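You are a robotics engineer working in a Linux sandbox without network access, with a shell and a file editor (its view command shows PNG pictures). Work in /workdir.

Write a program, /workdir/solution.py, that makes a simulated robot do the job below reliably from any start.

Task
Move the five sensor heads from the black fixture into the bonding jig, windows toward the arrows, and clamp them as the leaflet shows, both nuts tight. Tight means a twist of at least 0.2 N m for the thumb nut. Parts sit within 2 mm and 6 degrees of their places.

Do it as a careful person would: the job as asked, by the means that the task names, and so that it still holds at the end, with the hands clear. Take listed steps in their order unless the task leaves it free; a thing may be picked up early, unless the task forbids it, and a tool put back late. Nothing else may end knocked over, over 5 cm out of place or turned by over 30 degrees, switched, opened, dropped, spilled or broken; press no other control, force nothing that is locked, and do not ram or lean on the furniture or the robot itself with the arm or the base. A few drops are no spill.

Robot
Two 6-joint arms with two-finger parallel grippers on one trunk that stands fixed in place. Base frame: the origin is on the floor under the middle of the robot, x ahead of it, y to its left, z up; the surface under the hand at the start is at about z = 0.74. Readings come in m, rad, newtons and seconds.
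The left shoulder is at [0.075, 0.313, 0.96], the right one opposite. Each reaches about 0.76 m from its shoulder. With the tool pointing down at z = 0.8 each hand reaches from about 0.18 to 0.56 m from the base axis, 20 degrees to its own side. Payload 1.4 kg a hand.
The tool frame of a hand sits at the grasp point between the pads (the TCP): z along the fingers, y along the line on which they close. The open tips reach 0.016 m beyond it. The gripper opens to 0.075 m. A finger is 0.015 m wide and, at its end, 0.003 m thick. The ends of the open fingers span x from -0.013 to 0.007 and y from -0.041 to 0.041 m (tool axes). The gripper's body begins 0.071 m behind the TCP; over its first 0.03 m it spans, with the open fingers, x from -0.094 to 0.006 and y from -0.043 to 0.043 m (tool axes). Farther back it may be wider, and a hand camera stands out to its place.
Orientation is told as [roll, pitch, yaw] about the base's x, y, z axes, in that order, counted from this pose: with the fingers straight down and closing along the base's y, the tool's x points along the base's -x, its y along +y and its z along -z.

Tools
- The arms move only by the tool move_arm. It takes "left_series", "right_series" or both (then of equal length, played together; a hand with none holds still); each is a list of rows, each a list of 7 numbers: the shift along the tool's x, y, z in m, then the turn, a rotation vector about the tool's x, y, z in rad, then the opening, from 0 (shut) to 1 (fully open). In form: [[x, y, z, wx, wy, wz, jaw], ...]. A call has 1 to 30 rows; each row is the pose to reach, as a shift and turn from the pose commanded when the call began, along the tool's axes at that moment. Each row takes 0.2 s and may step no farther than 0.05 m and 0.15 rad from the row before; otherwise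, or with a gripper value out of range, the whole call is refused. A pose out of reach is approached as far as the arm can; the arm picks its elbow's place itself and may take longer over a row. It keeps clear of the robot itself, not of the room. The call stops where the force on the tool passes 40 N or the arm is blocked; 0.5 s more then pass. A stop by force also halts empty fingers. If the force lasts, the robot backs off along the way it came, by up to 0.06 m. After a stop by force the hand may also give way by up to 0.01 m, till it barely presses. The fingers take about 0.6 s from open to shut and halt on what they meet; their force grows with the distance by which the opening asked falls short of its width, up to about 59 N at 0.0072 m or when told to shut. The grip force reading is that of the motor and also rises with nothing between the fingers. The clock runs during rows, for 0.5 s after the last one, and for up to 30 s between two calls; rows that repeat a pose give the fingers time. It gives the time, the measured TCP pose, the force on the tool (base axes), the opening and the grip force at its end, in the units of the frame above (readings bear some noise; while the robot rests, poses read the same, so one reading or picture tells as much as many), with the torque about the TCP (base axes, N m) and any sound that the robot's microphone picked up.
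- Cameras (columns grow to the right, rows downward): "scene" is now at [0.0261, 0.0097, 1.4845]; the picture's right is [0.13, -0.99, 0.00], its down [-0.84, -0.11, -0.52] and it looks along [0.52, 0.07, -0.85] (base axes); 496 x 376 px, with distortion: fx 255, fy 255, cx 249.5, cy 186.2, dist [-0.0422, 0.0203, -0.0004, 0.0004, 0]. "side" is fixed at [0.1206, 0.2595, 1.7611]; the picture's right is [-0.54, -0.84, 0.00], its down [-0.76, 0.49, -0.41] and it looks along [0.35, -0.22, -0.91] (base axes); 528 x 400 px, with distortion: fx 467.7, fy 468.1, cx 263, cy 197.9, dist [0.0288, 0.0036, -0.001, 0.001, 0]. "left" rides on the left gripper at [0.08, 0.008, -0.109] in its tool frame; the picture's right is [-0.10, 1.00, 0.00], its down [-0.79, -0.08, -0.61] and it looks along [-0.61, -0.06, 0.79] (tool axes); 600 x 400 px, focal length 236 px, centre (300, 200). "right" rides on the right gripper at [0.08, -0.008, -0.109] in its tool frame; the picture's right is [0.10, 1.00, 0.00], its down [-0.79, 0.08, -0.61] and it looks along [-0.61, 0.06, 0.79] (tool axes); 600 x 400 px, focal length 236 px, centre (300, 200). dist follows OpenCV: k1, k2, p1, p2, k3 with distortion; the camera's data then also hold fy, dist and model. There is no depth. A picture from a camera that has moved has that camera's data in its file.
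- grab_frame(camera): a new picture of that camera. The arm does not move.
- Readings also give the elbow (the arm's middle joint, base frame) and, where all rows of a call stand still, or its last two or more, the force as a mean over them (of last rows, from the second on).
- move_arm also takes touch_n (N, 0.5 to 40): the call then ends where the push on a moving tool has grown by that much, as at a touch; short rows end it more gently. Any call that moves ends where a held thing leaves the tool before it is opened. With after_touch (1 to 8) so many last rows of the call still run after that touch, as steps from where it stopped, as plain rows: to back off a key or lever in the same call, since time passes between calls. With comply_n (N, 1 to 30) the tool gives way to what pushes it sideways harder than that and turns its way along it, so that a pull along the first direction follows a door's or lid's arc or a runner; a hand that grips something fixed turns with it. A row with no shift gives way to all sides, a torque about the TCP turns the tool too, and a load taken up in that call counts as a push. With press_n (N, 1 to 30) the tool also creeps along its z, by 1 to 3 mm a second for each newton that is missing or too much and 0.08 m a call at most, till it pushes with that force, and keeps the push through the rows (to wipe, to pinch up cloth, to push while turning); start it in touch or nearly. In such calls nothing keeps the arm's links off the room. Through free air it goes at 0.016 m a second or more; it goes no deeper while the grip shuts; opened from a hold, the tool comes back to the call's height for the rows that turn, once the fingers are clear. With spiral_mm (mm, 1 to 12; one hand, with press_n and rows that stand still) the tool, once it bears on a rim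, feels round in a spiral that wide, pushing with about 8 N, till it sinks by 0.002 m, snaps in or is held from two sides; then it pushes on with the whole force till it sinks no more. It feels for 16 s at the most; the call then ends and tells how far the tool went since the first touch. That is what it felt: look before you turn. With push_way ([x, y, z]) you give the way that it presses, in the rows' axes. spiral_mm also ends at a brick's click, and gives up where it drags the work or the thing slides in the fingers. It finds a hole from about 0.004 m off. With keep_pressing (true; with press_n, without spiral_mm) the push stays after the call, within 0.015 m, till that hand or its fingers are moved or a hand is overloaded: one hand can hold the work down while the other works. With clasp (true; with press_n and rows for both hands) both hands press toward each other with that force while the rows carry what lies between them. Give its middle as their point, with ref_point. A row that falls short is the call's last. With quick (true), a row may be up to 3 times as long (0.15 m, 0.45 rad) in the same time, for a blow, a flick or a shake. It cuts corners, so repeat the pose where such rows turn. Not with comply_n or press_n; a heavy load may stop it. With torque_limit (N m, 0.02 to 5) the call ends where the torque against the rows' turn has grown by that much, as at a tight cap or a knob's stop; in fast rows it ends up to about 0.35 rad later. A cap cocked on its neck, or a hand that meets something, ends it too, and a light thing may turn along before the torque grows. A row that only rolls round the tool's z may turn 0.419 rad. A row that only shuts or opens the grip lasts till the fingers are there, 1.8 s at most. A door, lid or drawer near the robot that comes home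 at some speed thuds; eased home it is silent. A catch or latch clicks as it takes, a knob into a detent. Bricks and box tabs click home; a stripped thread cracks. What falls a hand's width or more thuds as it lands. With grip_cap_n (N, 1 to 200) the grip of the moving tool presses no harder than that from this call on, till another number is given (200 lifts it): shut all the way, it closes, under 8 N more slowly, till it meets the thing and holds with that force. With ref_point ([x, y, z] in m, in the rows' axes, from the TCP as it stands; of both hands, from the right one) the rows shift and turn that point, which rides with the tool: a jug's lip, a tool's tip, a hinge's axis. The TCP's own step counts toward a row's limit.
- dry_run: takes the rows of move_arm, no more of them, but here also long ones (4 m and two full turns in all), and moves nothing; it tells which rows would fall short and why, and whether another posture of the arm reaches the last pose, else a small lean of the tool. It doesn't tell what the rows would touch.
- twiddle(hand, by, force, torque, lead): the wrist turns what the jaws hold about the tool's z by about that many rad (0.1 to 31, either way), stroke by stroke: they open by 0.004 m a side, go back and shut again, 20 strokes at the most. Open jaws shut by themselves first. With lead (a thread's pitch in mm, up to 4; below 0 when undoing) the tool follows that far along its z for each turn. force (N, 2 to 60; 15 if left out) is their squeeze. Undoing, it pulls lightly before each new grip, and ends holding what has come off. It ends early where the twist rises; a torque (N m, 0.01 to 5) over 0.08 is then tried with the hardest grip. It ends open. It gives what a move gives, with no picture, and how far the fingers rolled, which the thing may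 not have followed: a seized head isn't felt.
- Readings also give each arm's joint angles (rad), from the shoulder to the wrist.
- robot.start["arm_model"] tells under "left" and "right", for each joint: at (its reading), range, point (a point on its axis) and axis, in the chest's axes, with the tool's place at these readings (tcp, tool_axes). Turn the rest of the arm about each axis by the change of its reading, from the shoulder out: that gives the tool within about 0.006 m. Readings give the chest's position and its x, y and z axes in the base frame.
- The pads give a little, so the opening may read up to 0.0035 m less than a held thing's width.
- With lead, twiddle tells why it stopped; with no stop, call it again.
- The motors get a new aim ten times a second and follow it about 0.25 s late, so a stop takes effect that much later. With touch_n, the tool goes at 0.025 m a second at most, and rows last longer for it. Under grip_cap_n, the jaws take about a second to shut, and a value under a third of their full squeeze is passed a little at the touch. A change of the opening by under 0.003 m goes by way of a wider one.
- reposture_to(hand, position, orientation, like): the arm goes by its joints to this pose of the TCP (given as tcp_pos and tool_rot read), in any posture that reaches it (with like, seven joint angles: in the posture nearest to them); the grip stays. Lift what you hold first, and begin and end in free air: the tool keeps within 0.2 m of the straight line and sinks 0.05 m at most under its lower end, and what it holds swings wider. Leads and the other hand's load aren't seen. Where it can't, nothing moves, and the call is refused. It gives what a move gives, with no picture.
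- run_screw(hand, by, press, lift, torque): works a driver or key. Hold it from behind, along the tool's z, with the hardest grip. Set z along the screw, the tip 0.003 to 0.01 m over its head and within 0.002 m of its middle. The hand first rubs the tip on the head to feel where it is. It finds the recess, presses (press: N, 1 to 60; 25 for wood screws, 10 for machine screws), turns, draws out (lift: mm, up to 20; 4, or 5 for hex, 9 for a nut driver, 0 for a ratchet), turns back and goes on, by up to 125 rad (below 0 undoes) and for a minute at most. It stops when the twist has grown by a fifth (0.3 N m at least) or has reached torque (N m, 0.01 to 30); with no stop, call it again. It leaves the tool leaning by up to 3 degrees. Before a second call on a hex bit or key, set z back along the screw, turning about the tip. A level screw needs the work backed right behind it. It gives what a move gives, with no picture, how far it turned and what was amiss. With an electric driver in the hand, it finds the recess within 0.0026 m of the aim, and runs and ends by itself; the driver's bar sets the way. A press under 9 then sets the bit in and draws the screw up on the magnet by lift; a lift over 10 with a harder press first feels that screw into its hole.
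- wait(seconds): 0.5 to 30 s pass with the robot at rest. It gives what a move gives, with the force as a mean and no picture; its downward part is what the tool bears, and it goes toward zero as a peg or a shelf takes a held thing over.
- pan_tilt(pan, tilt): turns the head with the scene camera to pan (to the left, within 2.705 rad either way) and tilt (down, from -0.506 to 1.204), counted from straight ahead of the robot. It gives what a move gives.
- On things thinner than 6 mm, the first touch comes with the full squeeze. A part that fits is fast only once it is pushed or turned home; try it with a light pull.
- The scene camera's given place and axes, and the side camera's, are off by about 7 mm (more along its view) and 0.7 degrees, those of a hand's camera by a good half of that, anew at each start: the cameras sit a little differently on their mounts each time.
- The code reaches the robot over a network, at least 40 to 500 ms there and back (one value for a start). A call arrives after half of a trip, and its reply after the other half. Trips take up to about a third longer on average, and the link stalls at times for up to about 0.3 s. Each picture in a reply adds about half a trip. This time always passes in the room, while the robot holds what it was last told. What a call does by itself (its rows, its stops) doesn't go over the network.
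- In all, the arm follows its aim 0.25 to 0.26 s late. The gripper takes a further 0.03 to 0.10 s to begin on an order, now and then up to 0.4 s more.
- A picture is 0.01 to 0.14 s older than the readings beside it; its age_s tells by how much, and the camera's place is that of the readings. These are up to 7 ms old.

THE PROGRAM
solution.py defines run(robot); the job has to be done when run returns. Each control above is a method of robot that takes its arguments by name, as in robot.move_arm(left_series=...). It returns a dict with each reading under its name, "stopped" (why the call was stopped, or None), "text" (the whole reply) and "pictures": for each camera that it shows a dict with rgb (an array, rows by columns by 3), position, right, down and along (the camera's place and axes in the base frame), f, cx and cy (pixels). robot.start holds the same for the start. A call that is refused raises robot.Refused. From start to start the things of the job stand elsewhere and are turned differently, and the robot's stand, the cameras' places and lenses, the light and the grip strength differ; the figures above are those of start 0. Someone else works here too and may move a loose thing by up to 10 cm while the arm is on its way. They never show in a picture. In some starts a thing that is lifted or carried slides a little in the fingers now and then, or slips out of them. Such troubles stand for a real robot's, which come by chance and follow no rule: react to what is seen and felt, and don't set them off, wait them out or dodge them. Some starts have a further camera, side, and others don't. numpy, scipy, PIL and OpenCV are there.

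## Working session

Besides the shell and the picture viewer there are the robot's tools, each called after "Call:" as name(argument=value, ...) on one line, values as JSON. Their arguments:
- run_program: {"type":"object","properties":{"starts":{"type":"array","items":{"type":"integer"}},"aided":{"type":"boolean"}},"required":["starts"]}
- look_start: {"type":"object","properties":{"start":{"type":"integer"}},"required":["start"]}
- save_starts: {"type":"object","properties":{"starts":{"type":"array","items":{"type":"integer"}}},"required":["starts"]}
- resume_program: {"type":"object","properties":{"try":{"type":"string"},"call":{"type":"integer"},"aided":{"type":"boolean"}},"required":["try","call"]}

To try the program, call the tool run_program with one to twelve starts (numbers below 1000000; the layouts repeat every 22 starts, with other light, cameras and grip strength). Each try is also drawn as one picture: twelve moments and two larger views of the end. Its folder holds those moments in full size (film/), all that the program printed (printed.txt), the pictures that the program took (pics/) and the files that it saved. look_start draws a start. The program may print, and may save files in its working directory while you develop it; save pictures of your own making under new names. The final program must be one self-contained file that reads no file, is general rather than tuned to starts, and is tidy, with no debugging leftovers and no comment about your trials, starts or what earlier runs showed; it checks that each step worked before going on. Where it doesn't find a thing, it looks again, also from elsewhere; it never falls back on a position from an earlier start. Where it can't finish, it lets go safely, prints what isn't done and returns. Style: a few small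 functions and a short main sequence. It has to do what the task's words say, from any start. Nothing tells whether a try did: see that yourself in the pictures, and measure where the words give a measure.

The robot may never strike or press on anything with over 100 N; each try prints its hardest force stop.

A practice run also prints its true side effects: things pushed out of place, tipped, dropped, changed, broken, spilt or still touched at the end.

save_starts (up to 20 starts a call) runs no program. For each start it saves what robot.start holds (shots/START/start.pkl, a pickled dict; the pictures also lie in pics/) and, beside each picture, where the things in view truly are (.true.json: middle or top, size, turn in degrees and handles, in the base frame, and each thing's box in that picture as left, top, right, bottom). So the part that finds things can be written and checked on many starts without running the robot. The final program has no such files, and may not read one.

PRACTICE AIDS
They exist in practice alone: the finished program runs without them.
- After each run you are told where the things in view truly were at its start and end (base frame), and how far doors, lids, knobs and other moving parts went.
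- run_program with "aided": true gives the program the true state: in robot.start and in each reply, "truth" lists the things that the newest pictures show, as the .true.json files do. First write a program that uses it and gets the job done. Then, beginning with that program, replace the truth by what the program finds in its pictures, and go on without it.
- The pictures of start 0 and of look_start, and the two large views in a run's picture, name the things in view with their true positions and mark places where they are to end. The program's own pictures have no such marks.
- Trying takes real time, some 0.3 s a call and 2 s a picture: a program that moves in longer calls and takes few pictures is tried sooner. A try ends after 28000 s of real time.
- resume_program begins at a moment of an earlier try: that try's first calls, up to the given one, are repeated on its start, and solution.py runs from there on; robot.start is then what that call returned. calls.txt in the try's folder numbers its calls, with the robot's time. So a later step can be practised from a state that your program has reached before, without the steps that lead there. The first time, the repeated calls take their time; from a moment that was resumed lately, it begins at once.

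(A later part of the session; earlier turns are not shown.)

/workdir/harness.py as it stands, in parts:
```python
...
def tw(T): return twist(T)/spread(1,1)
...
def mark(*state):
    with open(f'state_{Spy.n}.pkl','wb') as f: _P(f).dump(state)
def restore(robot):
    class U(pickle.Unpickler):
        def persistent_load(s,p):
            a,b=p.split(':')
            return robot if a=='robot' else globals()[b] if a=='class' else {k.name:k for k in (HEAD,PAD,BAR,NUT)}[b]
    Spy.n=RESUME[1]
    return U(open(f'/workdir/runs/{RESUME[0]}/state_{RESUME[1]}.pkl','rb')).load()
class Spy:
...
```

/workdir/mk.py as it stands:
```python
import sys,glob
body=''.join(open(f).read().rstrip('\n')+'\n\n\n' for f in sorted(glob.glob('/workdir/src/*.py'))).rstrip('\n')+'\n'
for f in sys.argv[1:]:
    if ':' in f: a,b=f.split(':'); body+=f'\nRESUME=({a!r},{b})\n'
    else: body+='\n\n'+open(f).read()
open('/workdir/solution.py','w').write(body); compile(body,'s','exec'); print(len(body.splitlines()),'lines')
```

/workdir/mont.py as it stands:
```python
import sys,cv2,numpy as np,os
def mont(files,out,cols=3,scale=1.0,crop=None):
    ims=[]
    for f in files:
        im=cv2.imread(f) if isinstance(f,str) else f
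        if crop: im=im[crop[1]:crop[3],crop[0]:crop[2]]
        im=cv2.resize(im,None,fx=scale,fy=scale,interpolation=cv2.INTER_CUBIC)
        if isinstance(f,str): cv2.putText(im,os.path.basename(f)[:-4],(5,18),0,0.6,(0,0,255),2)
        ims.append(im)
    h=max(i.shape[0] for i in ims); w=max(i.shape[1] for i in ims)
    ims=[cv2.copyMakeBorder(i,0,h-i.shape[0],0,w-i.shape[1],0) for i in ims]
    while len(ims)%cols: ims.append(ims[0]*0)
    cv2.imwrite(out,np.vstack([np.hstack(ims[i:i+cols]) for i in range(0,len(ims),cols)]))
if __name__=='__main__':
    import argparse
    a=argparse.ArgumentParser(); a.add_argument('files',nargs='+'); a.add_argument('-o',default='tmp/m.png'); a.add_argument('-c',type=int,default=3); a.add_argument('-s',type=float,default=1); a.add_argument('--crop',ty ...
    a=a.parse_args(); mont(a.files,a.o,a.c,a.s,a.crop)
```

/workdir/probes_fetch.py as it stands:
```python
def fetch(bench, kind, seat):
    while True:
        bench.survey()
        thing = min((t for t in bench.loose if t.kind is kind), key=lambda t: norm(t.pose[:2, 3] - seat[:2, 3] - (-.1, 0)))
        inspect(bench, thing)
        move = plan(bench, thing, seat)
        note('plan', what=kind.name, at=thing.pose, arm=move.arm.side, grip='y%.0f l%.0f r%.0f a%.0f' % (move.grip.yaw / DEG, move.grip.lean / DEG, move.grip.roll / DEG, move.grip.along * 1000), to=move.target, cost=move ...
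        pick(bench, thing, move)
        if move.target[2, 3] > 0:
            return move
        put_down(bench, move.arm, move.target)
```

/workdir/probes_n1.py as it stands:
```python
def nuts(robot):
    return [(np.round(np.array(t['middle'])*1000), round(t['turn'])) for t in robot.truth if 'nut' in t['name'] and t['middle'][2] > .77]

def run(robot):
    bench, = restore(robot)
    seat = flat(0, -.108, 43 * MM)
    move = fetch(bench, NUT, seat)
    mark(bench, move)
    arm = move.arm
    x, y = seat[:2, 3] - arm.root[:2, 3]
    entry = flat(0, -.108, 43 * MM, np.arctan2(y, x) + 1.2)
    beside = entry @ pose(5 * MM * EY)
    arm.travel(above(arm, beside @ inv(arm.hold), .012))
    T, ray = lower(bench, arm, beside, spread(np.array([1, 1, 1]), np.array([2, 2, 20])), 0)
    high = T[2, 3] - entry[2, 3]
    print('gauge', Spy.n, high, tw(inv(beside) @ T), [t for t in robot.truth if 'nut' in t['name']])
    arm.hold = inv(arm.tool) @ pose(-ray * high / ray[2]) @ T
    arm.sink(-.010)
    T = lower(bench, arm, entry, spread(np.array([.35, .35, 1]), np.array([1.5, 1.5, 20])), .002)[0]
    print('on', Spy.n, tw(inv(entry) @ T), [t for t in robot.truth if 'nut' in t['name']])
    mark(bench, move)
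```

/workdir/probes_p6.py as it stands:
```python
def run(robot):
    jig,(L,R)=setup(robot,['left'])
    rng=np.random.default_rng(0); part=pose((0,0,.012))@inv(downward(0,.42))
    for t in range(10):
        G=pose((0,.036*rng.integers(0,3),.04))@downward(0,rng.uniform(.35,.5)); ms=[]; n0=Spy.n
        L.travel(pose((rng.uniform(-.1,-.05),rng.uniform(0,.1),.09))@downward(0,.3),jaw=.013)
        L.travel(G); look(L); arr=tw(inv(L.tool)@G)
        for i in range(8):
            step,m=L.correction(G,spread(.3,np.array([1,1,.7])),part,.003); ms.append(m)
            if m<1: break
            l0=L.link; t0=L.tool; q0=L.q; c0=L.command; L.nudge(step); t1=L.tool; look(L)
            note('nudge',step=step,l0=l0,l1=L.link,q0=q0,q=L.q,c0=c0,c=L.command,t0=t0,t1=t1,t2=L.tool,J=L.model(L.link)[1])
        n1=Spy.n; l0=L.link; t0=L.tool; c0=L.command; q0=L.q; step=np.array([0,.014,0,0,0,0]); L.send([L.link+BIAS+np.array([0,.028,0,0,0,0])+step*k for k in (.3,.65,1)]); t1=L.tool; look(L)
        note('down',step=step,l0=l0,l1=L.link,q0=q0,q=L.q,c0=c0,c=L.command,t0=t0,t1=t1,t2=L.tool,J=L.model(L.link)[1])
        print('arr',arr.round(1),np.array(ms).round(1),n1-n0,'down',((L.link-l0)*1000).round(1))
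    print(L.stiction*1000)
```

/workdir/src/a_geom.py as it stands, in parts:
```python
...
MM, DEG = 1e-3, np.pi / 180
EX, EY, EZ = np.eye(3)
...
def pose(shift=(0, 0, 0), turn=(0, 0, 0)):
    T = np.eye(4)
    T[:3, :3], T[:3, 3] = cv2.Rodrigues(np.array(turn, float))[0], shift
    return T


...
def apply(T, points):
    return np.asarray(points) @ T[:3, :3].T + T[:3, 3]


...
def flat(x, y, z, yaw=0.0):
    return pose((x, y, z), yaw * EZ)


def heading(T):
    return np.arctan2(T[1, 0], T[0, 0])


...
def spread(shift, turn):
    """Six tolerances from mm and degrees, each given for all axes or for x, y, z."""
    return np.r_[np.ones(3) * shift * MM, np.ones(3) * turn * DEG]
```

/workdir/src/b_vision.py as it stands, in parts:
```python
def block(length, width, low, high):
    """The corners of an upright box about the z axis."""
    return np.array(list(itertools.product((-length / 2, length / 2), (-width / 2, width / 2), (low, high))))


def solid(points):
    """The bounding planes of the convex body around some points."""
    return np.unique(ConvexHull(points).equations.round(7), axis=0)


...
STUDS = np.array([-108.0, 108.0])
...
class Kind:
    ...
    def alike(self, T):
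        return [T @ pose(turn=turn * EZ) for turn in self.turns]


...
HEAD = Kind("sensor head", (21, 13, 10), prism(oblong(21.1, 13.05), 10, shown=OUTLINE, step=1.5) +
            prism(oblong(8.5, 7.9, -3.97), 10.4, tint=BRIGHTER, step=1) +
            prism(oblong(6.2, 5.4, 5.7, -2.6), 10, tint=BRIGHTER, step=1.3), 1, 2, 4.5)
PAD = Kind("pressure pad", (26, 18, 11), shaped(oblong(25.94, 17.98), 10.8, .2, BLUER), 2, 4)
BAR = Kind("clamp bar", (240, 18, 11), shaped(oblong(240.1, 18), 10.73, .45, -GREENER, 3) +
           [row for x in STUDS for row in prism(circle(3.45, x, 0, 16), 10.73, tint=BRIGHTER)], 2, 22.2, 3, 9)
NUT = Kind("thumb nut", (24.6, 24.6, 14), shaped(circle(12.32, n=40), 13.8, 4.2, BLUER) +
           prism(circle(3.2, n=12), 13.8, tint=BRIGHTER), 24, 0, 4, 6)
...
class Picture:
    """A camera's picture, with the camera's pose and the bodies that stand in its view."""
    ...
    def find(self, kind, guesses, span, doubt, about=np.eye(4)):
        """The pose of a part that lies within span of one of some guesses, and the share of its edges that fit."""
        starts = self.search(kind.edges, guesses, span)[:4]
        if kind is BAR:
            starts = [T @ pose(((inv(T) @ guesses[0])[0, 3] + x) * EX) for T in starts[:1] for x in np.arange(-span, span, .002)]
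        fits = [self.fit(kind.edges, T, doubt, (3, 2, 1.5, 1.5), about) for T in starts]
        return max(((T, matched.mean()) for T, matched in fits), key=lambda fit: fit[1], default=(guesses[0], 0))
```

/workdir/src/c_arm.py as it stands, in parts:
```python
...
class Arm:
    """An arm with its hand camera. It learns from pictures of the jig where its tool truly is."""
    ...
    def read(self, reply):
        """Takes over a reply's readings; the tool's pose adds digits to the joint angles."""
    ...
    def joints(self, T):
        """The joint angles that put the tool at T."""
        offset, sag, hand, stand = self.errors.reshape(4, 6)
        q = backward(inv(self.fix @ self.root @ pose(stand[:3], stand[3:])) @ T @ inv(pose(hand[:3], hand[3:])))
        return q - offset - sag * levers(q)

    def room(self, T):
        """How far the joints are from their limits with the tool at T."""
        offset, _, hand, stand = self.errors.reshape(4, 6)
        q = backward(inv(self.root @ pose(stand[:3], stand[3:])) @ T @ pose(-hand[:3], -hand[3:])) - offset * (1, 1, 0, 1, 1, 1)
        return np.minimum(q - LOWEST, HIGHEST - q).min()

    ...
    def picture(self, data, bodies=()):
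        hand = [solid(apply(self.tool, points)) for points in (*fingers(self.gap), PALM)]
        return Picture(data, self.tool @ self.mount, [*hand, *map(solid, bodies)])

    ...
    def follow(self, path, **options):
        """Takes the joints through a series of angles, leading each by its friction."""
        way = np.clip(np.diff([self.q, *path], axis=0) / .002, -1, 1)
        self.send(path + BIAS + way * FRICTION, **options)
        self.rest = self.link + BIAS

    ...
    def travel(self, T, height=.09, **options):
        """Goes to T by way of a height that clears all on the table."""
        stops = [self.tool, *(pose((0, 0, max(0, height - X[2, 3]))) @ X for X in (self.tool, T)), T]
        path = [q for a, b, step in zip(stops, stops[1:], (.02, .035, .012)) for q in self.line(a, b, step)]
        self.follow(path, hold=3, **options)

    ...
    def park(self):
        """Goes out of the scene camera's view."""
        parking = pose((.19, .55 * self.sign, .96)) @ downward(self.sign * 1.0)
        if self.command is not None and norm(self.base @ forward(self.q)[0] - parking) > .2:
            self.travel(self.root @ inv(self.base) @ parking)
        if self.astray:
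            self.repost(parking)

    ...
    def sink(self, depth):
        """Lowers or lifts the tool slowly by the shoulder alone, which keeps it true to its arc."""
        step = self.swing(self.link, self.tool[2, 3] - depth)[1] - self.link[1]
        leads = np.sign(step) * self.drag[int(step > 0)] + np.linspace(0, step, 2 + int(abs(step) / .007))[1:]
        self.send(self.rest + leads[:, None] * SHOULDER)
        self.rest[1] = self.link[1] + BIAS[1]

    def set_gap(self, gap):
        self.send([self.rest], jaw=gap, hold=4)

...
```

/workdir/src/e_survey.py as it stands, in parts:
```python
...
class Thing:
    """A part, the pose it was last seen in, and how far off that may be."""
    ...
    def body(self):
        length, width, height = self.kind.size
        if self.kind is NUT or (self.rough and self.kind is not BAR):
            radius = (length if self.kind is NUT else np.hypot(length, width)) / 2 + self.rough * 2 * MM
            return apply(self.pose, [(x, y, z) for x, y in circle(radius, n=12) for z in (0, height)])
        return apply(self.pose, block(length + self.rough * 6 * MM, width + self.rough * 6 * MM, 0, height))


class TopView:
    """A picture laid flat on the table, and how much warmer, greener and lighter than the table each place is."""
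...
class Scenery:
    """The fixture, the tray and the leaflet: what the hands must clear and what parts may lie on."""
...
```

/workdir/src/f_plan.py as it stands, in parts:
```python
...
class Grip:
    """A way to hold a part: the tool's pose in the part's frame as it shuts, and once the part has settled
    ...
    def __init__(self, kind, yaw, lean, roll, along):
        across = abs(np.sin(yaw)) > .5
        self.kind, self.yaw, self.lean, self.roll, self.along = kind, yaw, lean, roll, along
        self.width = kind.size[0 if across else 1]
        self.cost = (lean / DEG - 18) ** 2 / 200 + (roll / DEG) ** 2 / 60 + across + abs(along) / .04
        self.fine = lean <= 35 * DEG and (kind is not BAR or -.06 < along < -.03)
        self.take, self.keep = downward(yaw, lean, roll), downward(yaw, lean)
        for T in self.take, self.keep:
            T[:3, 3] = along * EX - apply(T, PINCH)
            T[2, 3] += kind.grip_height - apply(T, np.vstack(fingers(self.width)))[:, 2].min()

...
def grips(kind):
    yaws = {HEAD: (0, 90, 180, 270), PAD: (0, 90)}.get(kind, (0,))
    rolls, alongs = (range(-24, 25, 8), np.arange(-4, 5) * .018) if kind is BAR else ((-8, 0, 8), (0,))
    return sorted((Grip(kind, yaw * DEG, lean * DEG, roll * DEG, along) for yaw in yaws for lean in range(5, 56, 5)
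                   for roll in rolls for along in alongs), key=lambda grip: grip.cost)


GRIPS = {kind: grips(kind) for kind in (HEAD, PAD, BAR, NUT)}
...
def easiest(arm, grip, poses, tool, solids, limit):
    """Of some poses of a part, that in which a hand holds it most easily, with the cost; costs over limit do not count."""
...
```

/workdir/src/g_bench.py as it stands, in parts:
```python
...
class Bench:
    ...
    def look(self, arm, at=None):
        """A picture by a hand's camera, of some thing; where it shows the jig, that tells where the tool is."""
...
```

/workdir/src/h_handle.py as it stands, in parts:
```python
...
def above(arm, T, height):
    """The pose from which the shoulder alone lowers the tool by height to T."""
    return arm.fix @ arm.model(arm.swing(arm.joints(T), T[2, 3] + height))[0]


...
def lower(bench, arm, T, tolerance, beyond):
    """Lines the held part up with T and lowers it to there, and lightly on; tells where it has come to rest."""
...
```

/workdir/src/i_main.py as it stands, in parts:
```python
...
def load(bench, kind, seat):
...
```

View /workdir/tmp/a.png

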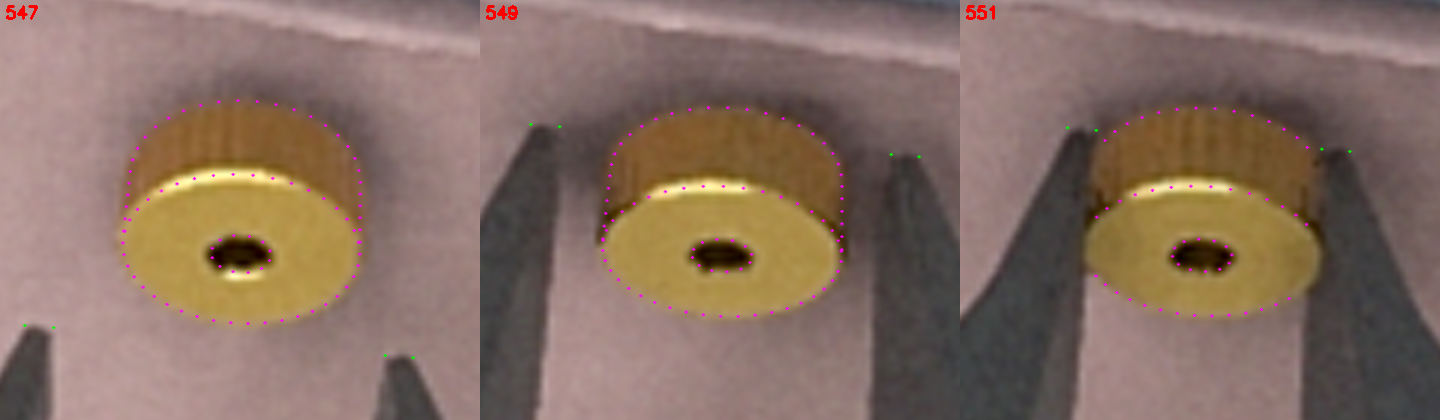

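```bash
cd /workdir && ls runs/020_start7/film; tail -8 runs/020_start7/calls.txt; python3 - <<'EOF'
import cv2,glob,numpy as np
fs=sorted(glob.glob('runs/020_start7/film/*.png'))[-4:]
ims=[cv2.imread(f) for f in fs]; print(ims[0].shape)
h,w=ims[0].shape[:2]
cv2.imwrite('tmp/a.png',np.hstack([cv2.resize(im[int(h*.25):int(h*.7),int(w*.5):int(w*.85)],(375,365),interpolation=cv2.INTER_CUBIC) for im in ims]))
EOF
grep -l "left the tool" runs/*/printed.txt
```

```text
00_836s.png
01_836s.png
02_881s.png
03_881s.png
04_881s.png
05_881s.png
06_909s.png
07_909s.png
08_909s.png
09_909s.png
10_934s.png
11_934s.png
546 920.4 s move_arm
547 920.7 s grab_frame
548 924.3 s move_arm
549 924.6 s grab_frame
550 927.4 s move_arm
551 927.6 s grab_frame
552 930.8 s move_arm
553 933.8 s move_arm
(400, 640, 3)
runs/012_start0/printed.txt
runs/020_start7/printed.txt
```

View /workdir/tmp/a.png

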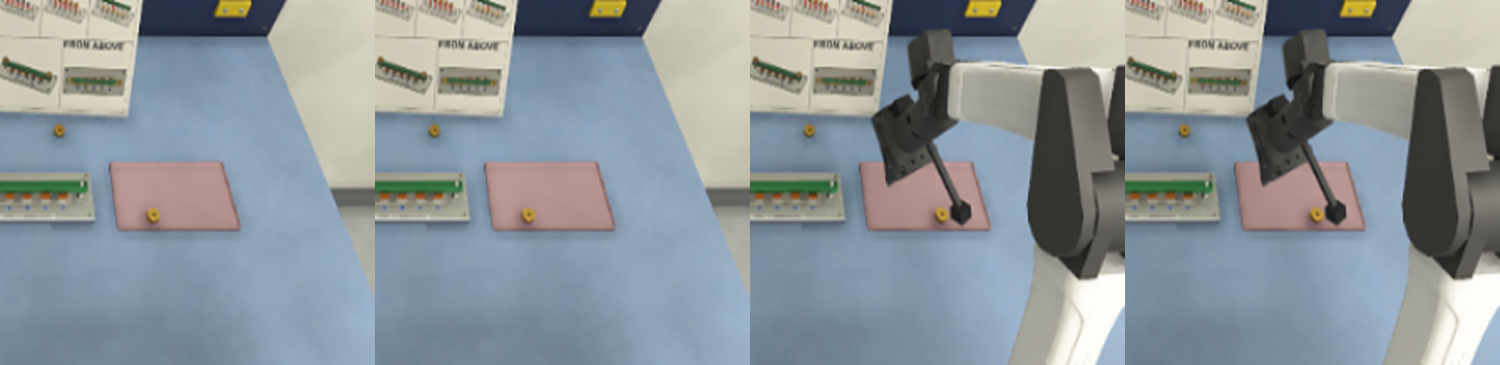

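```bash
cd /workdir && cp runs/019_start7/state_541.pkl runs/020_start7/state_553.pkl && python3 - <<'EOF'
s=open('probes_n1.py').read()
s=s.replace('''    bench, = restore(robot)
''','''    bench, = restore(robot)
    arm = bench.arms[1]; arm.read(robot.start); arm.command, arm.astray = arm.q, True
''')
open('probes_n1.py','w').write(s)
EOF
python3 mk.py 020_start7:553 probes_fetch.py probes_n1.py harness.py; grep -A3 -B3 "left the tool" runs/012_start0/printed.txt | cut -c1-200 | tail -8
```

```text
1167 lines
room 0.8063331374473819 clear 0.002271133358125267
nut off [ 0.3   0.51 -1.29  0.05  0.07 -0.22]
gap 0.0236 16.9
STOP 105 move_arm stopped in row 6 (right hand): the held thing left the tool; the commanded pose is now the measured one
room 0.5269680719631031
room 1.0254304222805086 clear -0.0017240000452894422
room 0.790876351466085 clear 0.0012465844602264076
```

Call:
resume_program(try="020_start7", call=553, aided=true)

```text
start 7: the program ran to its end; ended at 950 s after 7 calls; force stops 0; side effects: none; picture: runs/021_start7/film.png
truly, at the start (base frame, m): sensor head middle [0.52, 0.313, 0.779], turned -90.0 degrees; pressure pad middle [0.434, -0.109, 0.745], turned 44.0 degrees; sensor head middle [0.52, 0.274, 0.779], turned -90.0 degrees; pressure pad middle [0.617, -0.183, 0.745], turned -133.0 degrees; sensor head middle [0.52, 0.235, 0.779], turned -90.0 degrees; pressure pad middle [0.382, -0.075, 0.745], turned 116.0 degrees; sensor head middle [0.52, 0.196, 0.779], turned -90.0 degrees; pressure pad middle [0.289, -0.415, 0.745], turned 41.0 degrees; sensor head middle [0.52, 0.157, 0.779], turned -90.0 degrees; pressure pad middle [0.599, -0.258, 0.745], turned 25.0 degrees; clamp bar middle [0.336, -0.134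, 0.745], turned -89.0 degrees; thumb nut middle [0.645, -0.127, 0.747], turned -20.0 degrees; thumb nut middle [0.459, -0.303, 0.751], turned -61.0 degrees; kitting tray middle [0.505, -0.355, 0.744], turned -90.0 degrees
truly, at the end (base frame, m): pressure pad middle [0.5, -0.122, 0.767], turned 0.0 degrees; pressure pad middle [0.5, -0.049, 0.767], turned -180.0 degrees; pressure pad middle [0.5, -0.086, 0.767], turned 0.0 degrees; pressure pad middle [0.5, 0.022, 0.767], turned 0.0 degrees; pressure pad middle [0.5, -0.014, 0.767], turned 0.0 degrees; clamp bar middle [0.5, -0.05, 0.779], turned -90.0 degrees; thumb nut middle [0.645, -0.127, 0.747], turned -20.0 degrees; thumb nut middle [0.486, -0.177, 0.765], turned -6.0 degrees; kitting tray middle [0.505, -0.355, 0.744], turned -90.0 degrees; leaflet middle [0.791, -0.083, 0.873], turned -93.0 degrees
Traceback (most recent call last):
  File "solution.py", line 1165, in run
    try: _run(Spy(robot))
         ~~~~^^^^^^^^^^^^
  File "solution.py", line 1112, in run
    move = fetch(bench, NUT, seat)
  File "solution.py", line 1095, in fetch
    inspect(bench, thing)
    ~~~~~~~^^^^^^^^^^^^^^
  File "solution.py", line 925, in inspect
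    raise Trouble(f"the {thing.kind.name} is not where it was")
<run_path>.Trouble: the thumb nut is not where it was
```

```bash
cd /workdir && python3 - <<'EOF'
import pickle
L=pickle.load(open('runs/021_start7/log.pkl','rb'))
r=L[0]['r']; print(r['time'],r['right_tcp_pos'],r['right_finger_gap'],r['stopped'])
for l in L[1:]:
    if l['tag']=='call': print(l['n'],l['name'],l['r'].get('right_tcp_pos'),l['r'].get('right_finger_gap'),l['r']['text'].split('\n')[-1][:100],[(t['centre'],t['tilt']) for t in l['r'].get('truth',[]) if 'nut' in t['name']])
EOF
tail -12 runs/021_start7/calls.txt
```

```text
934.6 [0.4854, -0.2272, 0.8413] 0.0238 None
554 move_arm [0.3613, -0.4905, 0.9094] 0.0317 head pan, tilt: [0.002, 0.998] [([0.645, -0.127, 0.747], 0), ([0.486, -0.177, 0.765], 90)]
555 move_arm [0.2011, -0.5627, 0.9585] 0.0317 head pan, tilt: [0.002, 0.998] [([0.645, -0.127, 0.747], 0), ([0.486, -0.177, 0.765], 90)]
556 reposture_to [0.1938, -0.5537, 0.956] 0.0317 head pan, tilt: [0.002, 0.998] [([0.645, -0.127, 0.747], 0), ([0.486, -0.177, 0.765], 90)]
557 grab_frame None None taken [([0.645, -0.127, 0.747], 0), ([0.486, -0.177, 0.765], 90)]
558 move_arm [0.4342, -0.3993, 0.8868] 0.0749 head pan, tilt: [0.002, 0.998] [([0.645, -0.127, 0.747], 0), ([0.486, -0.177, 0.765], 90)]
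559 move_arm [0.4994, -0.1691, 0.834] 0.0749 head pan, tilt: [0.002, 0.998] [([0.645, -0.127, 0.747], 0), ([0.486, -0.177, 0.765], 90)]
560 grab_frame None None taken [([0.645, -0.127, 0.747], 0), ([0.486, -0.177, 0.765], 90)]
549 924.6 s grab_frame
550 927.4 s move_arm
551 927.6 s grab_frame
552 930.8 s move_arm
553 934.6 s move_arm
554 938.0 s move_arm
555 941.2 s move_arm
556 942.3 s reposture_to
557 942.6 s grab_frame
558 946.3 s move_arm
559 949.5 s move_arm
560 949.8 s grab_frame
```

```bash
cd /workdir && cat > probes_n1.py <<'EOF'
def nuts(robot):
    return [(np.round(np.array(t['centre'])*1000), t['yaw'], t['tilt']) for t in robot.truth if 'nut' in t['name'] and t['centre'][2] > .77]

def run(robot):
    bench, move = restore(robot)
    seat = flat(0, -.108, 43 * MM)
    arm = move.arm
    x, y = seat[:2, 3] - arm.root[:2, 3]
    entry = flat(0, -.108, 43 * MM, np.arctan2(y, x) + 1.2)
    beside = entry @ pose(5 * MM * EY)
    arm.travel(above(arm, beside @ inv(arm.hold), .012))
    T, ray = lower(bench, arm, beside, spread(np.array([1, 1, 1]), np.array([2, 2, 20])), 0)
    high = T[2, 3] - entry[2, 3]
    print('gauge', Spy.n, high, tw(inv(beside) @ T), nuts(robot))
    arm.hold = inv(arm.tool) @ pose(-ray * high / ray[2]) @ T
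    arm.sink(-.010)
    T = lower(bench, arm, entry, spread(np.array([.35, .35, 1]), np.array([1.5, 1.5, 20])), .002)[0]
    print('on', Spy.n, tw(inv(entry) @ T), nuts(robot))
    mark(bench, move)
EOF
python3 mk.py 020_start7:552 probes_fetch.py probes_n1.py harness.py
```

```text
1164 lines
```

Call:
resume_program(try="020_start7", call=552, aided=true)

```text
start 7: the program ran to its end; ended at 959 s after 17 calls; force stops 0; side effects: bond nut is still touched; picture: runs/022_start7/film.png
truly, at the start (base frame, m): sensor head middle [0.52, 0.313, 0.779], turned -90.0 degrees; pressure pad middle [0.434, -0.109, 0.745], turned 44.0 degrees; sensor head middle [0.52, 0.274, 0.779], turned -90.0 degrees; pressure pad middle [0.617, -0.183, 0.745], turned -133.0 degrees; sensor head middle [0.52, 0.235, 0.779], turned -90.0 degrees; pressure pad middle [0.382, -0.075, 0.745], turned 116.0 degrees; sensor head middle [0.52, 0.196, 0.779], turned -90.0 degrees; pressure pad middle [0.289, -0.415, 0.745], turned 41.0 degrees; sensor head middle [0.52, 0.157, 0.779], turned -90.0 degrees; pressure pad middle [0.599, -0.258, 0.745], turned 25.0 degrees; clamp bar middle [0.336, -0.134, 0.745], turned -89.0 degrees; thumb nut middle [0.645, -0.127, 0.747], turned -20.0 degrees; thumb nut middle [0.459, -0.303, 0.751], turned -61.0 degrees; kitting tray middle [0.505, -0.355, 0.744], turned -90.0 degrees
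truly, at the end (base frame, m): pressure pad middle [0.5, -0.122, 0.767], turned 0.0 degrees; clamp bar middle [0.5, -0.05, 0.779], turned -90.0 degrees; thumb nut middle [0.645, -0.127, 0.747], turned -20.0 degrees; thumb nut middle [0.5, -0.158, 0.797], turned 10.0 degrees; kitting tray middle [0.505, -0.355, 0.744], turned -90.0 degrees; leaflet middle [0.791, -0.083, 0.873], turned -93.0 degrees
gauge 557 -0.0012702561702972667 [-0.78  0.44 -1.27 -0.31 -0.31 -1.15] [(array([ 494., -160.,  802.]), 19.0, 1)]
on 569 [ 0.03 -0.03 -5.08 -0.1   0.97 -9.62] [(array([ 500., -158.,  797.]), 10.0, 0)]
```

```bash
cd /workdir && cat > probes_n2.py <<'EOF'
def nuts(robot):
    return [(*(np.round(np.array(t['centre'])*1000).astype(int).tolist()), t['yaw'], t['tilt']) for t in robot.truth if 'nut' in t['name'] and t['centre'][2] > .77]

def nut_height(picture, nut):
    T, share = picture.find(NUT, [nut], .006, spread(np.array([3, 3, .02]), .05))
    eye = picture.camera[:3, 3]
    ray = apply(T, .012 * EZ) - eye
    return eye[2] + ray[2] * ((nut[:2, 3] - eye[:2]) @ ray[:2]) / (ray[:2] @ ray[:2]) - .012, share

def run(robot):
    bench, move = restore(robot)
    arm, grip = move.arm, move.grip
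    x, y = np.array([0, -.108]) - arm.root[:2, 3]
    radial = np.arctan2(y, x)
    z, yaw = .038, heading(arm.tool @ arm.hold)
    tool = inv(arm.hold)
    def swing(a, b, z0, z1, **k):
        n = 2 + int(abs(b - a) / .13)
        arm.follow([arm.joints(flat(0, -.108, h, t) @ tool) for t, h in np.linspace((a, z0), (b, z1), n)[1:]], **k)
    def rep(tag):
        r = robot.last
        print(tag, Spy.n, 'lag', ((arm.command - arm.q) * 1000).round(), 'Mz', r[arm.side + '_wrist_torque'][2], 'F', r[arm.side + '_force'], 'gap %.1f' % (arm.gap * 1000), r[arm.side + '_finger_force'], r['text'].split('\n')[-1][:60] * ('head pan' not in r['text'].split('\n')[-1]))
    for k in range(5):
        swing(yaw, radial - 1.5, z - .001, z - .002)
        rep('end')
        arm.set_gap(.035)
        pic = bench.look(arm)
        z1, share = nut_height(pic, flat(0, -.108, z))
        print('   z %.2f %.2f' % (z1 * 1000, share), nuts(robot), tw(inv(arm.tool) @ flat(0, -.108, z1, radial - 1.5) @ grip.keep).round(1))
        z, tool, yaw = z1, grip.keep, radial + 1.5
        swing(radial - 1.5, yaw, z, z)
        pic = bench.look(arm)
        z1, share = nut_height(pic, flat(0, -.108, z))
        print('   z %.2f %.2f' % (z1 * 1000, share), nuts(robot), tw(inv(arm.tool) @ flat(0, -.108, z1, yaw) @ grip.keep).round(1))
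        mark(bench, move, z)
        arm.set_gap(.0246 - .004)
EOF
python3 mk.py 022_start7:569 probes_n2.py harness.py
```

```text
1167 lines
```

Call:
resume_program(try="022_start7", call=569, aided=true)

```text
start 7: the program ran to its end; ended at 1060 s after 40 calls; force stops 0; side effects: bond nut is still touched; picture: runs/023_start7/film.png
truly, at the start (base frame, m): sensor head middle [0.52, 0.313, 0.779], turned -90.0 degrees; pressure pad middle [0.434, -0.109, 0.745], turned 44.0 degrees; sensor head middle [0.52, 0.274, 0.779], turned -90.0 degrees; pressure pad middle [0.617, -0.183, 0.745], turned -133.0 degrees; sensor head middle [0.52, 0.235, 0.779], turned -90.0 degrees; pressure pad middle [0.382, -0.075, 0.745], turned 116.0 degrees; sensor head middle [0.52, 0.196, 0.779], turned -90.0 degrees; pressure pad middle [0.289, -0.415, 0.745], turned 41.0 degrees; sensor head middle [0.52, 0.157, 0.779], turned -90.0 degrees; pressure pad middle [0.599, -0.258, 0.745], turned 25.0 degrees; clamp bar middle [0.336, -0.134, 0.745], turned -89.0 degrees; thumb nut middle [0.645, -0.127, 0.747], turned -20.0 degrees; thumb nut middle [0.459, -0.303, 0.751], turned -61.0 degrees; kitting tray middle [0.505, -0.355, 0.744], turned -90.0 degrees
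truly, at the end (base frame, m): pressure pad middle [0.5, -0.122, 0.767], turned 0.0 degrees; pressure pad middle [0.5, -0.086, 0.767], turned 0.0 degrees; clamp bar middle [0.5, -0.05, 0.779], turned -90.0 degrees; thumb nut middle [0.645, -0.127, 0.747], turned -20.0 degrees; thumb nut middle [0.5, -0.158, 0.795], turned -102.0 degrees; kitting tray middle [0.505, -0.355, 0.744], turned -90.0 degrees; leaflet middle [0.791, -0.083, 0.873], turned -93.0 degrees
end 571 lag [  2.  23. -17.  14.  18.  24.] Mz 0.1 F [-5.0, -2.6, -0.3] gap 23.8 37.0 
   z 37.50 0.86 [(500, -158, 797, -135.0, 0)] [-1.  -0.2 -3.   0.4 -1.5  0.1]
   z 37.40 0.70 [(500, -158, 797, -135.0, 0)] [ 3.7  1.2  1.4 -0.2 -0.   0.6]
end 579 lag [  4.  29. -19.  16.  17.  24.] Mz 0.1 F [-5.9, -2.6, 0.2] gap 24.0 26.2 
   z 36.83 0.87 [(500, -158, 796, 53.0, 0)] [ 3.4 -0.1  1.4  0.3 -0.2 -0.5]
   z 36.87 0.72 [(500, -158, 796, 53.0, 0)] [ 3.6  1.8  1.9 -0.2  0.1  0.5]
end 587 lag [  5.  27. -13.   9.  17.  25.] Mz 0.05 F [-7.1, -3.3, 0.2] gap 23.5 19.7 
   z 36.30 0.84 [(500, -158, 796, -115.0, 0)] [ 3.3 -0.2  1.9  0.1 -0.2 -0.4]
   z 36.35 0.83 [(500, -158, 796, -115.0, 0)] [ 3.8  0.9  1.1 -0.2  0.1  0.4]
end 595 lag [  4.  27. -12.   7.  17.  16.] Mz 0.08 F [-7.2, -3.6, 1.1] gap 23.5 20.7 
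   z 35.85 0.86 [(500, -158, 795, 71.0, 0)] [ 3.5 -0.2  1.4  0.1 -0.3 -0.5]
   z 35.94 0.74 [(500, -158, 795, 71.0, 0)] [ 4.6  1.5  1.7 -0.1  0.   0.2]
end 603 lag [  5.  30. -17.  13.  14.  26.] Mz 0.07 F [-6.9, -2.8, 0.9] gap 24.0 26.5 
   z 35.42 0.84 [(500, -158, 795, -102.0, 0)] [ 4.2 -0.3  1.9  0.2 -0.1 -0.3]
   z 35.31 0.78 [(500, -158, 795, -102.0, 0)] [ 3.9  1.5  1.  -0.3  0.1  0.4]
```

```bash
cd /workdir && ls runs/023_start7 | grep state; python3 - <<'EOF'
s=open('probes_n2.py').read()
s=s.replace("bench, move = restore(robot)","bench, move, z = restore(robot)").replace("    z, yaw = .038, heading(arm.tool @ arm.hold)\n    tool = inv(arm.hold)\n","    yaw, tool = radial + 1.5, grip.keep\n    arm.set_gap(.0246 - .004)\n").replace("range(5)","range(8)")
s=s.replace("""        print('   z %.2f %.2f' % (z1 * 1000, share), nuts(robot), tw(inv(arm.tool) @ flat(0, -.108, z1, yaw) @ grip.keep).round(1))\n""","")
s=s.replace(", tw(inv(arm.tool) @ flat(0, -.108, z1, radial - 1.5) @ grip.keep).round(1))",")")
open('probes_n3.py','w').write(s)
EOF
python3 mk.py 023_start7:608 probes_n3.py harness.py
```

```text
state_576.pkl
state_584.pkl
state_592.pkl
state_600.pkl
state_608.pkl
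1166 lines
```

Call:
resume_program(try="023_start7", call=608, aided=true)

```text
start 7: the program ran to its end; ended at 1220 s after 65 calls; force stops 0; side effects: bond nut is still touched; picture: runs/024_start7/film.png
truly, at the start (base frame, m): sensor head middle [0.52, 0.313, 0.779], turned -90.0 degrees; pressure pad middle [0.434, -0.109, 0.745], turned 44.0 degrees; sensor head middle [0.52, 0.274, 0.779], turned -90.0 degrees; pressure pad middle [0.617, -0.183, 0.745], turned -133.0 degrees; sensor head middle [0.52, 0.235, 0.779], turned -90.0 degrees; pressure pad middle [0.382, -0.075, 0.745], turned 116.0 degrees; sensor head middle [0.52, 0.196, 0.779], turned -90.0 degrees; pressure pad middle [0.289, -0.415, 0.745], turned 41.0 degrees; sensor head middle [0.52, 0.157, 0.779], turned -90.0 degrees; pressure pad middle [0.599, -0.258, 0.745], turned 25.0 degrees; clamp bar middle [0.336, -0.134, 0.745], turned -89.0 degrees; thumb nut middle [0.645, -0.127, 0.747], turned -20.0 degrees; thumb nut middle [0.459, -0.303, 0.751], turned -61.0 degrees; kitting tray middle [0.505, -0.355, 0.744], turned -90.0 degrees
truly, at the end (base frame, m): pressure pad middle [0.5, -0.122, 0.767], turned 0.0 degrees; clamp bar middle [0.5, -0.05, 0.779], turned -90.0 degrees; thumb nut middle [0.645, -0.127, 0.747], turned -20.0 degrees; thumb nut middle [0.5, -0.158, 0.791], turned -9.0 degrees; kitting tray middle [0.505, -0.355, 0.744], turned -90.0 degrees; leaflet middle [0.791, -0.083, 0.873], turned -93.0 degrees
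end 611 lag [  4.  29. -20.  18.  15.  24.] Mz 0.07 F [-6.9, -2.8, 1.5] gap 24.0 25.4 
   z 34.85 0.84 [(500, -158, 794, 88.0, 0)]
end 619 lag [  5.  28. -15.   9.  18.  22.] Mz 0.07 F [-7.2, -3.3, 0.0] gap 23.5 20.8 
   z 34.45 0.81 [(500, -158, 794, -83.0, 0)]
end 627 lag [  5.  27. -17.  13.  16.  23.] Mz 0.1 F [-7.2, -3.2, -0.2] gap 23.8 20.9 
   z 34.00 0.78 [(500, -158, 793, 103.0, 0)]
end 635 lag [  3.  26. -12.   8.  19.  26.] Mz 0.09 F [-7.2, -2.9, 0.9] gap 24.0 26.5 
   z 33.61 0.78 [(500, -158, 793, -70.0, 0)]
end 643 lag [  4.  31. -22.  17.  16.  24.] Mz 0.11 F [-7.1, -3.3, 1.4] gap 23.8 25.2 
   z 32.98 0.77 [(500, -158, 792, 120.0, 0)]
end 651 lag [  5.  28. -14.   9.  13.  24.] Mz 0.11 F [-6.6, -3.5, 0.6] gap 23.5 20.4 
   z 32.60 0.75 [(500, -158, 792, -52.0, 0)]
end 659 lag [  3.  29. -18.  11.  14.  22.] Mz 0.11 F [-7.2, -3.0, 2.0] gap 23.8 26.4 
   z 32.17 0.72 [(500, -158, 791, 135.0, 0)]
end 667 lag [  3.  28. -13.   9.   6.  37.] Mz 0.28 F [-6.7, -3.8, 1.1] gap 24.0 26.4 
   z 31.82 0.71 [(500, -158, 791, -9.0, 0)]
```

```bash
cd /workdir && ls runs/024_start7 | grep state | tail -1; python3 - <<'EOF'
s=open('probes_n3.py').read()
s=s[:s.index("    for k in range(8)")].replace("arm.set_gap(.0246 - .004)","")+'''    for k in range(2):
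        arm.set_gap(0)
        rep('shut')
        for a in (0, .25, .5, .75):
            swing(yaw - a, yaw - a - .25, z - .001, z - .001, hold=4)
            rep('turn')
        arm.set_gap(.035)
        z1, share = nut_height(bench.look(arm), flat(0, -.108, z))
        print('   z %.2f %.2f' % (z1 * 1000, share), nuts(robot))
        swing(yaw - 1, yaw, z, z)
    arm.sink(-.02)
    bench.park()
    mark(bench)
'''
open('probes_n4.py','w').write(s)
EOF
python3 mk.py 024_start7:672 probes_n4.py harness.py
```

```text
state_672.pkl
1166 lines
```

Call:
resume_program(try="024_start7", call=672, aided=true)

```text
start 7: the program ran to its end; ended at 1243 s after 13 calls; force stops 0; side effects: bond nut is still touched; picture: runs/025_start7/film.png
truly, at the start (base frame, m): sensor head middle [0.52, 0.313, 0.779], turned -90.0 degrees; pressure pad middle [0.434, -0.109, 0.745], turned 44.0 degrees; sensor head middle [0.52, 0.274, 0.779], turned -90.0 degrees; pressure pad middle [0.617, -0.183, 0.745], turned -133.0 degrees; sensor head middle [0.52, 0.235, 0.779], turned -90.0 degrees; pressure pad middle [0.382, -0.075, 0.745], turned 116.0 degrees; sensor head middle [0.52, 0.196, 0.779], turned -90.0 degrees; pressure pad middle [0.289, -0.415, 0.745], turned 41.0 degrees; sensor head middle [0.52, 0.157, 0.779], turned -90.0 degrees; pressure pad middle [0.599, -0.258, 0.745], turned 25.0 degrees; clamp bar middle [0.336, -0.134, 0.745], turned -89.0 degrees; thumb nut middle [0.645, -0.127, 0.747], turned -20.0 degrees; thumb nut middle [0.459, -0.303, 0.751], turned -61.0 degrees; kitting tray middle [0.505, -0.355, 0.744], turned -90.0 degrees
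truly, at the end (base frame, m): pressure pad middle [0.5, -0.122, 0.767], turned 0.0 degrees; pressure pad middle [0.5, -0.049, 0.767], turned -180.0 degrees; pressure pad middle [0.5, -0.086, 0.767], turned 0.0 degrees; pressure pad middle [0.5, 0.022, 0.767], turned 0.0 degrees; pressure pad middle [0.5, -0.014, 0.767], turned 0.0 degrees; clamp bar middle [0.5, -0.05, 0.779], turned -90.0 degrees; thumb nut middle [0.645, -0.127, 0.747], turned -20.0 degrees; thumb nut middle [0.5, -0.158, 0.791], turned -38.0 degrees; kitting tray middle [0.505, -0.355, 0.744], turned -90.0 degrees; leaflet middle [0.791, -0.083, 0.873], turned -93.0 degrees
shut 673 lag [ 1. -6. -4. -5. -0.  1.] Mz 0.02 F [-4.6, 0.5, 0.6] gap 23.5 54.2 
turn 674 lag [ -0. -28.  15. -23.  23.  45.] Mz 0.35 F [7.7, 0.8, 0.2] gap 23.0 54.2 
turn 675 lag [ -1. -31.  22. -32.  22.  66.] Mz 0.63 F [6.1, 0.4, -0.2] gap 23.0 54.2 
turn 676 lag [  1. -33.  24. -27.  31.  80.] Mz 0.8 F [7.1, 0.1, 0.2] gap 23.3 54.6 
turn 677 lag [  1. -33.  23.  -9.  32.  49.] Mz 0.45 F [6.9, 1.1, 0.6] gap 22.6 53.9 
   z 31.46 0.75 [(500, -158, 791, -37.0, 0)]
shut 681 lag [ 1. -5. -2. -1. -0.  1.] Mz 0.01 F [0.4, -0.1, -0.1] gap 23.5 53.3 
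turn 682 lag [ -2. -32.  24. -41.  13.  78.] Mz 0.71 F [6.2, 0.4, -0.2] gap 23.3 53.9 
turn 683 lag [ -0. -35.  29. -27.  24.  41.] Mz 0.47 F [6.7, 1.1, -0.3] gap 22.8 54.3 
turn 684 lag [  1. -35.  25.  -5.  29.  14.] Mz 0.11 F [6.5, 2.0, -0.7] gap 21.1 53.7 
1164, in run
    try: _run(Spy(robot))
         ~~~~^^^^^^^^^^^^
  File "solution.py", line 1117, in run
    swing(yaw - a, yaw - a - .25, z - .001, z - .001, hold=4)
    ~~~~~^^^^^^^^^^^^^^^^^^^^^^^^^^^^^^^^^^^^^^^^^^^^^^^^^^^^
  File "solution.py", line 1109, in swing
    arm.follow([arm.joints(flat(0, -.108, h, t) @ tool) for t, h in np.linspace((a, z0), (b, z1), n)[1:]], **k)
    ~~~~~~~~~~^^^^^^^^^^^^^^^^^^^^^^^^^^^^^^^^^^^^^^^^^^^^^^^^^^^^^^^^^^^^^^^^^^^^^^^^^^^^^^^^^^^^^^^^^^^^^^^^^
  File "solution.py", line 464, in follow
    self.send(path + BIAS + way * FRICTION, **options)
    ~~~~~~~~~^^^^^^^^^^^^^^^^^^^^^^^^^^^^^^^^^^^^^^^^^
  File "solution.py", line 459, in send
    raise Trouble(f"the {self.side} arm stopped: {self.stopped}")
<run_path>.Trouble: the right arm stopped: stopped in row 3 (right hand): the held thing left the tool; the commanded pose is now the measured one
```

```bash
cd /workdir && cat tmp/s4.py && cat tmp/lay.py | head -30
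```

```text
exec(open('dv.py').read())
D=pickle.load(open('tmp/D.pkl','rb')); K={k.name:k for k in(HEAD,PAD,NUT,BAR)}; G={k:grips(k) for k in K.values()}
class R0: pass
for s,d in D.items():
    r=R0(); r.start=d['start']; arms=[Arm(r,x) for x in('left','right')]
    for a in arms: a.root=inv(d['jig'])@a.base
    v=TopView(Picture(d['scene'],d['cam'])); sc=Scenery(v)
    things=[Thing(K[t['name']],inv(d['jig'])@flat(*t['centre'][:2],t['centre'][2]-t['size'][2]/2,t['yaw']*DEG),False) for t in d['truth'] if t['name'] in K]
    out=[]
    for t in things:
        if t.kind is HEAD and t.pose[2,3]>.01: continue
        solids=[solid(b) for b in [*sc.blocks,*sc.rims,*sc.leaflet,*(u.body() for u in things if u is not t)]]
        best=None; reach=None
        for g in G[t.kind]:
            for a in arms:
                T=t.pose@g.tool
                if a.room(T)>ROOM:
                    c=clearance(a,T,g.opening,solids)
                    if reach is None or c>reach[0]: reach=(c,g)
                    if c>.0009 or (t.kind is BAR and c>-.0005): best=(a,g,c); break
            if best: break
        f=lambda g:'l%d r%d y%d a%d'%(round(g.lean/DEG),round(g.roll/DEG),round(g.yaw/DEG),g.along*1000)
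        name=f"{t.kind.name[-3:]}({t.pose[0,3]*1000:.0f},{t.pose[1,3]*1000:.0f})"
        if not best: out.append(f'{name} NONE '+('unreachable' if not reach else f'{reach[0]*1000:.1f} {f(reach[1])}'))
        elif best[1].cost>2: out.append(f'{name} {best[0].side[0]} {f(best[1])}')
    print(s-22,' | '.join(out))
import json,glob,pickle,numpy as np
L={}
for s in range(22):
    things={}
    for f in glob.glob(f'shots/{s}/pics/*.true.json'):
        d=json.load(open(f))
        for t in (d if isinstance(d,list) else d.get('things',d)):
            things[(t['name'],tuple(t.get('centre',t.get('middle',[0,0,0]))))]=t
    L[s]=list(things.values())
    H=[t for t in L[s] if t['name']=='sensor head']
    f=lambda n:' '.join('(%d,%d,%d|%d)'%(*[round(1000*x) for x in t['centre']],t.get('yaw',t.get('yaw_deg',0))) for t in L[s] if t['name']==n)
    print(s,'H',len(H),min((t['centre'] for t in H),key=lambda c:c[1]) if H else None,max((t['centre'][1] for t in H),default=0),'P',f('pressure pad'),'N',f('thumb nut'),'B',f('clamp bar'),'T',f('kitting tray'),'L',f('leaflet'))
pickle.dump(L,open('tmp/layouts.pkl','wb'))
```

```bash
cd /workdir && python3 - <<'EOF'
def sub(f,a,b):
    s=open(f).read(); assert a in s,(f,a); open(f,'w').write(s.replace(a,b))
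sub('src/f_plan.py','''    rolls, alongs = (range(-24, 25, 8), np.arange(-4, 5) * .018) if kind is BAR else ((-8, 0, 8), (0,))
    return sorted((Grip(kind, yaw * DEG, lean * DEG, roll * DEG, along) for yaw in yaws for lean in range(5, 56, 5)
                   for roll in rolls for along in alongs), key=lambda grip: grip.cost)''',
'''    alongs = {BAR: range(-72, 73, 18), PAD: (0, -6), NUT: (2,)}.get(kind, (0,))
    return sorted((Grip(kind, yaw * DEG, lean * DEG, roll * DEG, along * MM) for yaw in yaws for lean in range(5, 56, 5)
                   for roll in range(-24, 25, 8) for along in alongs), key=lambda grip: grip.cost)''')
sub('src/f_plan.py','+ across + abs(along) / .04','+ across + 6 * abs(along) / kind.size[0]')
sub('src/f_plan.py','self.fine = lean <= 35 * DEG and (kind is not BAR or -.06 < along < -.03)',
 'self.fine = lean <= 35 * DEG and (-.06 < along < -.03 if kind is BAR else abs(roll) < 10 * DEG and along >= 0)')
EOF
cat > tmp/s4.py <<'EOF'
exec(open('dv.py').read())
D=pickle.load(open('tmp/D.pkl','rb')); K={k.name:k for k in(HEAD,PAD,NUT,BAR)}
class R0: pass
LOADED=[block(26,170,0,21)*MM,block(18,240,0,32)*MM,*((block(25,25,0,46)+(0,y,0))*MM for y in STUDS)]
def best(arms,t,solids):
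    b=(30,None,None)
    for g in GRIPS[t.kind]:
        for a in arms:
            if g.cost<b[0]:
                c,T=easiest(a,g,t.kind.alike(t.pose),g.take,solids,b[0]-g.cost)
                if T is not None: b=(c+g.cost,a,g)
    return b
f=lambda b:'NONE' if b[1] is None else '%.0f %s l%d r%d y%d a%d'%(b[0],b[1].side[0],round(b[2].lean/DEG),round(b[2].roll/DEG),round(b[2].yaw/DEG),round(b[2].along*1000))
for s,d in D.items():
    r=R0(); r.start=d['start']; arms=[Arm(r,x) for x in('left','right')]
    for a in arms: a.root=inv(d['jig'])@a.base
    v=TopView(Picture(d['scene'],d['cam'])); sc=Scenery(v)
    things=[Thing(K[t['name']],inv(d['jig'])@flat(*t['centre'][:2],t['centre'][2]-t['size'][2]/2,t['yaw']*DEG),False) for t in d['truth'] if t['name'] in K]
    out=[]
    for t in things:
        if t.kind is HEAD and t.pose[2,3]>.01: continue
        solids=[solid(b) for b in [*sc.blocks,*sc.rims,*sc.leaflet,*(u.body() for u in things if u is not t)]]
        b0=best(arms,t,solids); b1=best(arms,t,solids+[solid(x) for x in LOADED[:1 if t.kind is not NUT else 4]])
        name=f"{t.kind.name[-3:]}({t.pose[0,3]*1000:.0f},{t.pose[1,3]*1000:.0f})"
        if b1[0]>4.5 or b1[0]>b0[0]+1: out.append(f'{name} {f(b0)}'+(f' -> {f(b1)}' if b1[0]>b0[0]+.3 else ''))
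    st=[]
    for y in STUDS:
        a=min(arms,key=lambda a:norm(a.root[:2,3]-(0,y*MM))); x,v=(0,y*MM)-a.root[:2,3]; rad=np.arctan2(v,x); row=[]
        for lean in (20,30):
            g=Grip(NUT,0,lean*DEG,0,.002); ok=[u for u in np.arange(0,1.51,.1) if all(a.room(flat(0,y*MM,.038,rad+k*w)@g.keep)>.12 for k in(-1,1) for w in np.linspace(0,u,4))]
            row.append(round(max(ok,default=-1),1))
        st.append('%.2f:%s/%s'%(np.hypot(x,v),*row))
    print(s-22,*st,'|',' | '.join(out))
EOF
time python3 tmp/s4.py
```

```text
0 0.48:1.5/1.5 0.48:1.5/1.5 | 
1 0.53:1.2/1.3 0.53:1.2/1.3 | pad(154,-29) NONE | bar(98,38) 9 l l30 r16 y0 a-72
2 0.53:1.1/1.3 0.45:1.5/1.5 | 
3 0.48:1.5/1.5 0.48:1.5/1.5 | 
4 0.51:1.5/1.5 0.44:1.5/1.5 | pad(194,-348) 5 r l45 r-8 y0 a0
5 0.50:1.5/1.5 0.46:1.5/1.5 | 
6 0.50:1.5/1.5 0.46:1.5/1.5 | 
7 0.46:1.5/1.5 0.50:1.5/1.5 | 
8 0.53:1.2/1.3 0.53:1.2/1.3 | pad(157,-119) 6 r l45 r8 y0 a0 | bar(82,134) 6 l l25 r16 y0 a0
9 0.50:1.5/1.5 0.46:1.5/1.5 | 
10 0.46:1.5/1.5 0.50:1.5/1.5 | 
11 0.50:1.5/1.5 0.46:1.5/1.5 | bar(141,-61) 9 l l35 r16 y0 a-72
12 0.50:1.5/1.5 0.46:1.5/1.5 | bar(131,-32) 8 l l30 r16 y0 a-54
13 0.53:1.1/1.3 0.45:1.5/1.5 | 
14 0.50:1.5/1.5 0.46:1.5/1.5 | bar(141,57) 5 l l30 r8 y0 a-72
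15 0.55:0.6/1.1 0.51:1.5/1.5 | nut(108,-36) 5 l l45 r0 y0 a2 -> 5 l l45 r0 y0 a2
16 0.48:1.5/1.5 0.48:1.5/1.5 | pad(164,-13) 6 r l45 r0 y90 a0 -> 11 l l50 r16 y0 a0
17 0.50:1.5/1.5 0.46:1.5/1.5 | bar(110,92) 6 l l20 r16 y0 a0
18 0.48:1.5/1.5 0.48:1.5/1.5 | bar(133,95) 8 r l45 r-8 y0 a-72
19 0.48:1.5/1.5 0.48:1.5/1.5 | bar(139,-109) 7 r l30 r-16 y0 a0
20 0.50:1.5/1.5 0.46:1.5/1.5 | 
21 0.50:1.5/1.5 0.46:1.5/1.5 | bar(107,52) 5 l l30 r8 y0 a-36 | nut(221,-239) 6 r l50 r0 y0 a2
real	0m17.001s
user	0m16.528s
sys	0m0.592s
```

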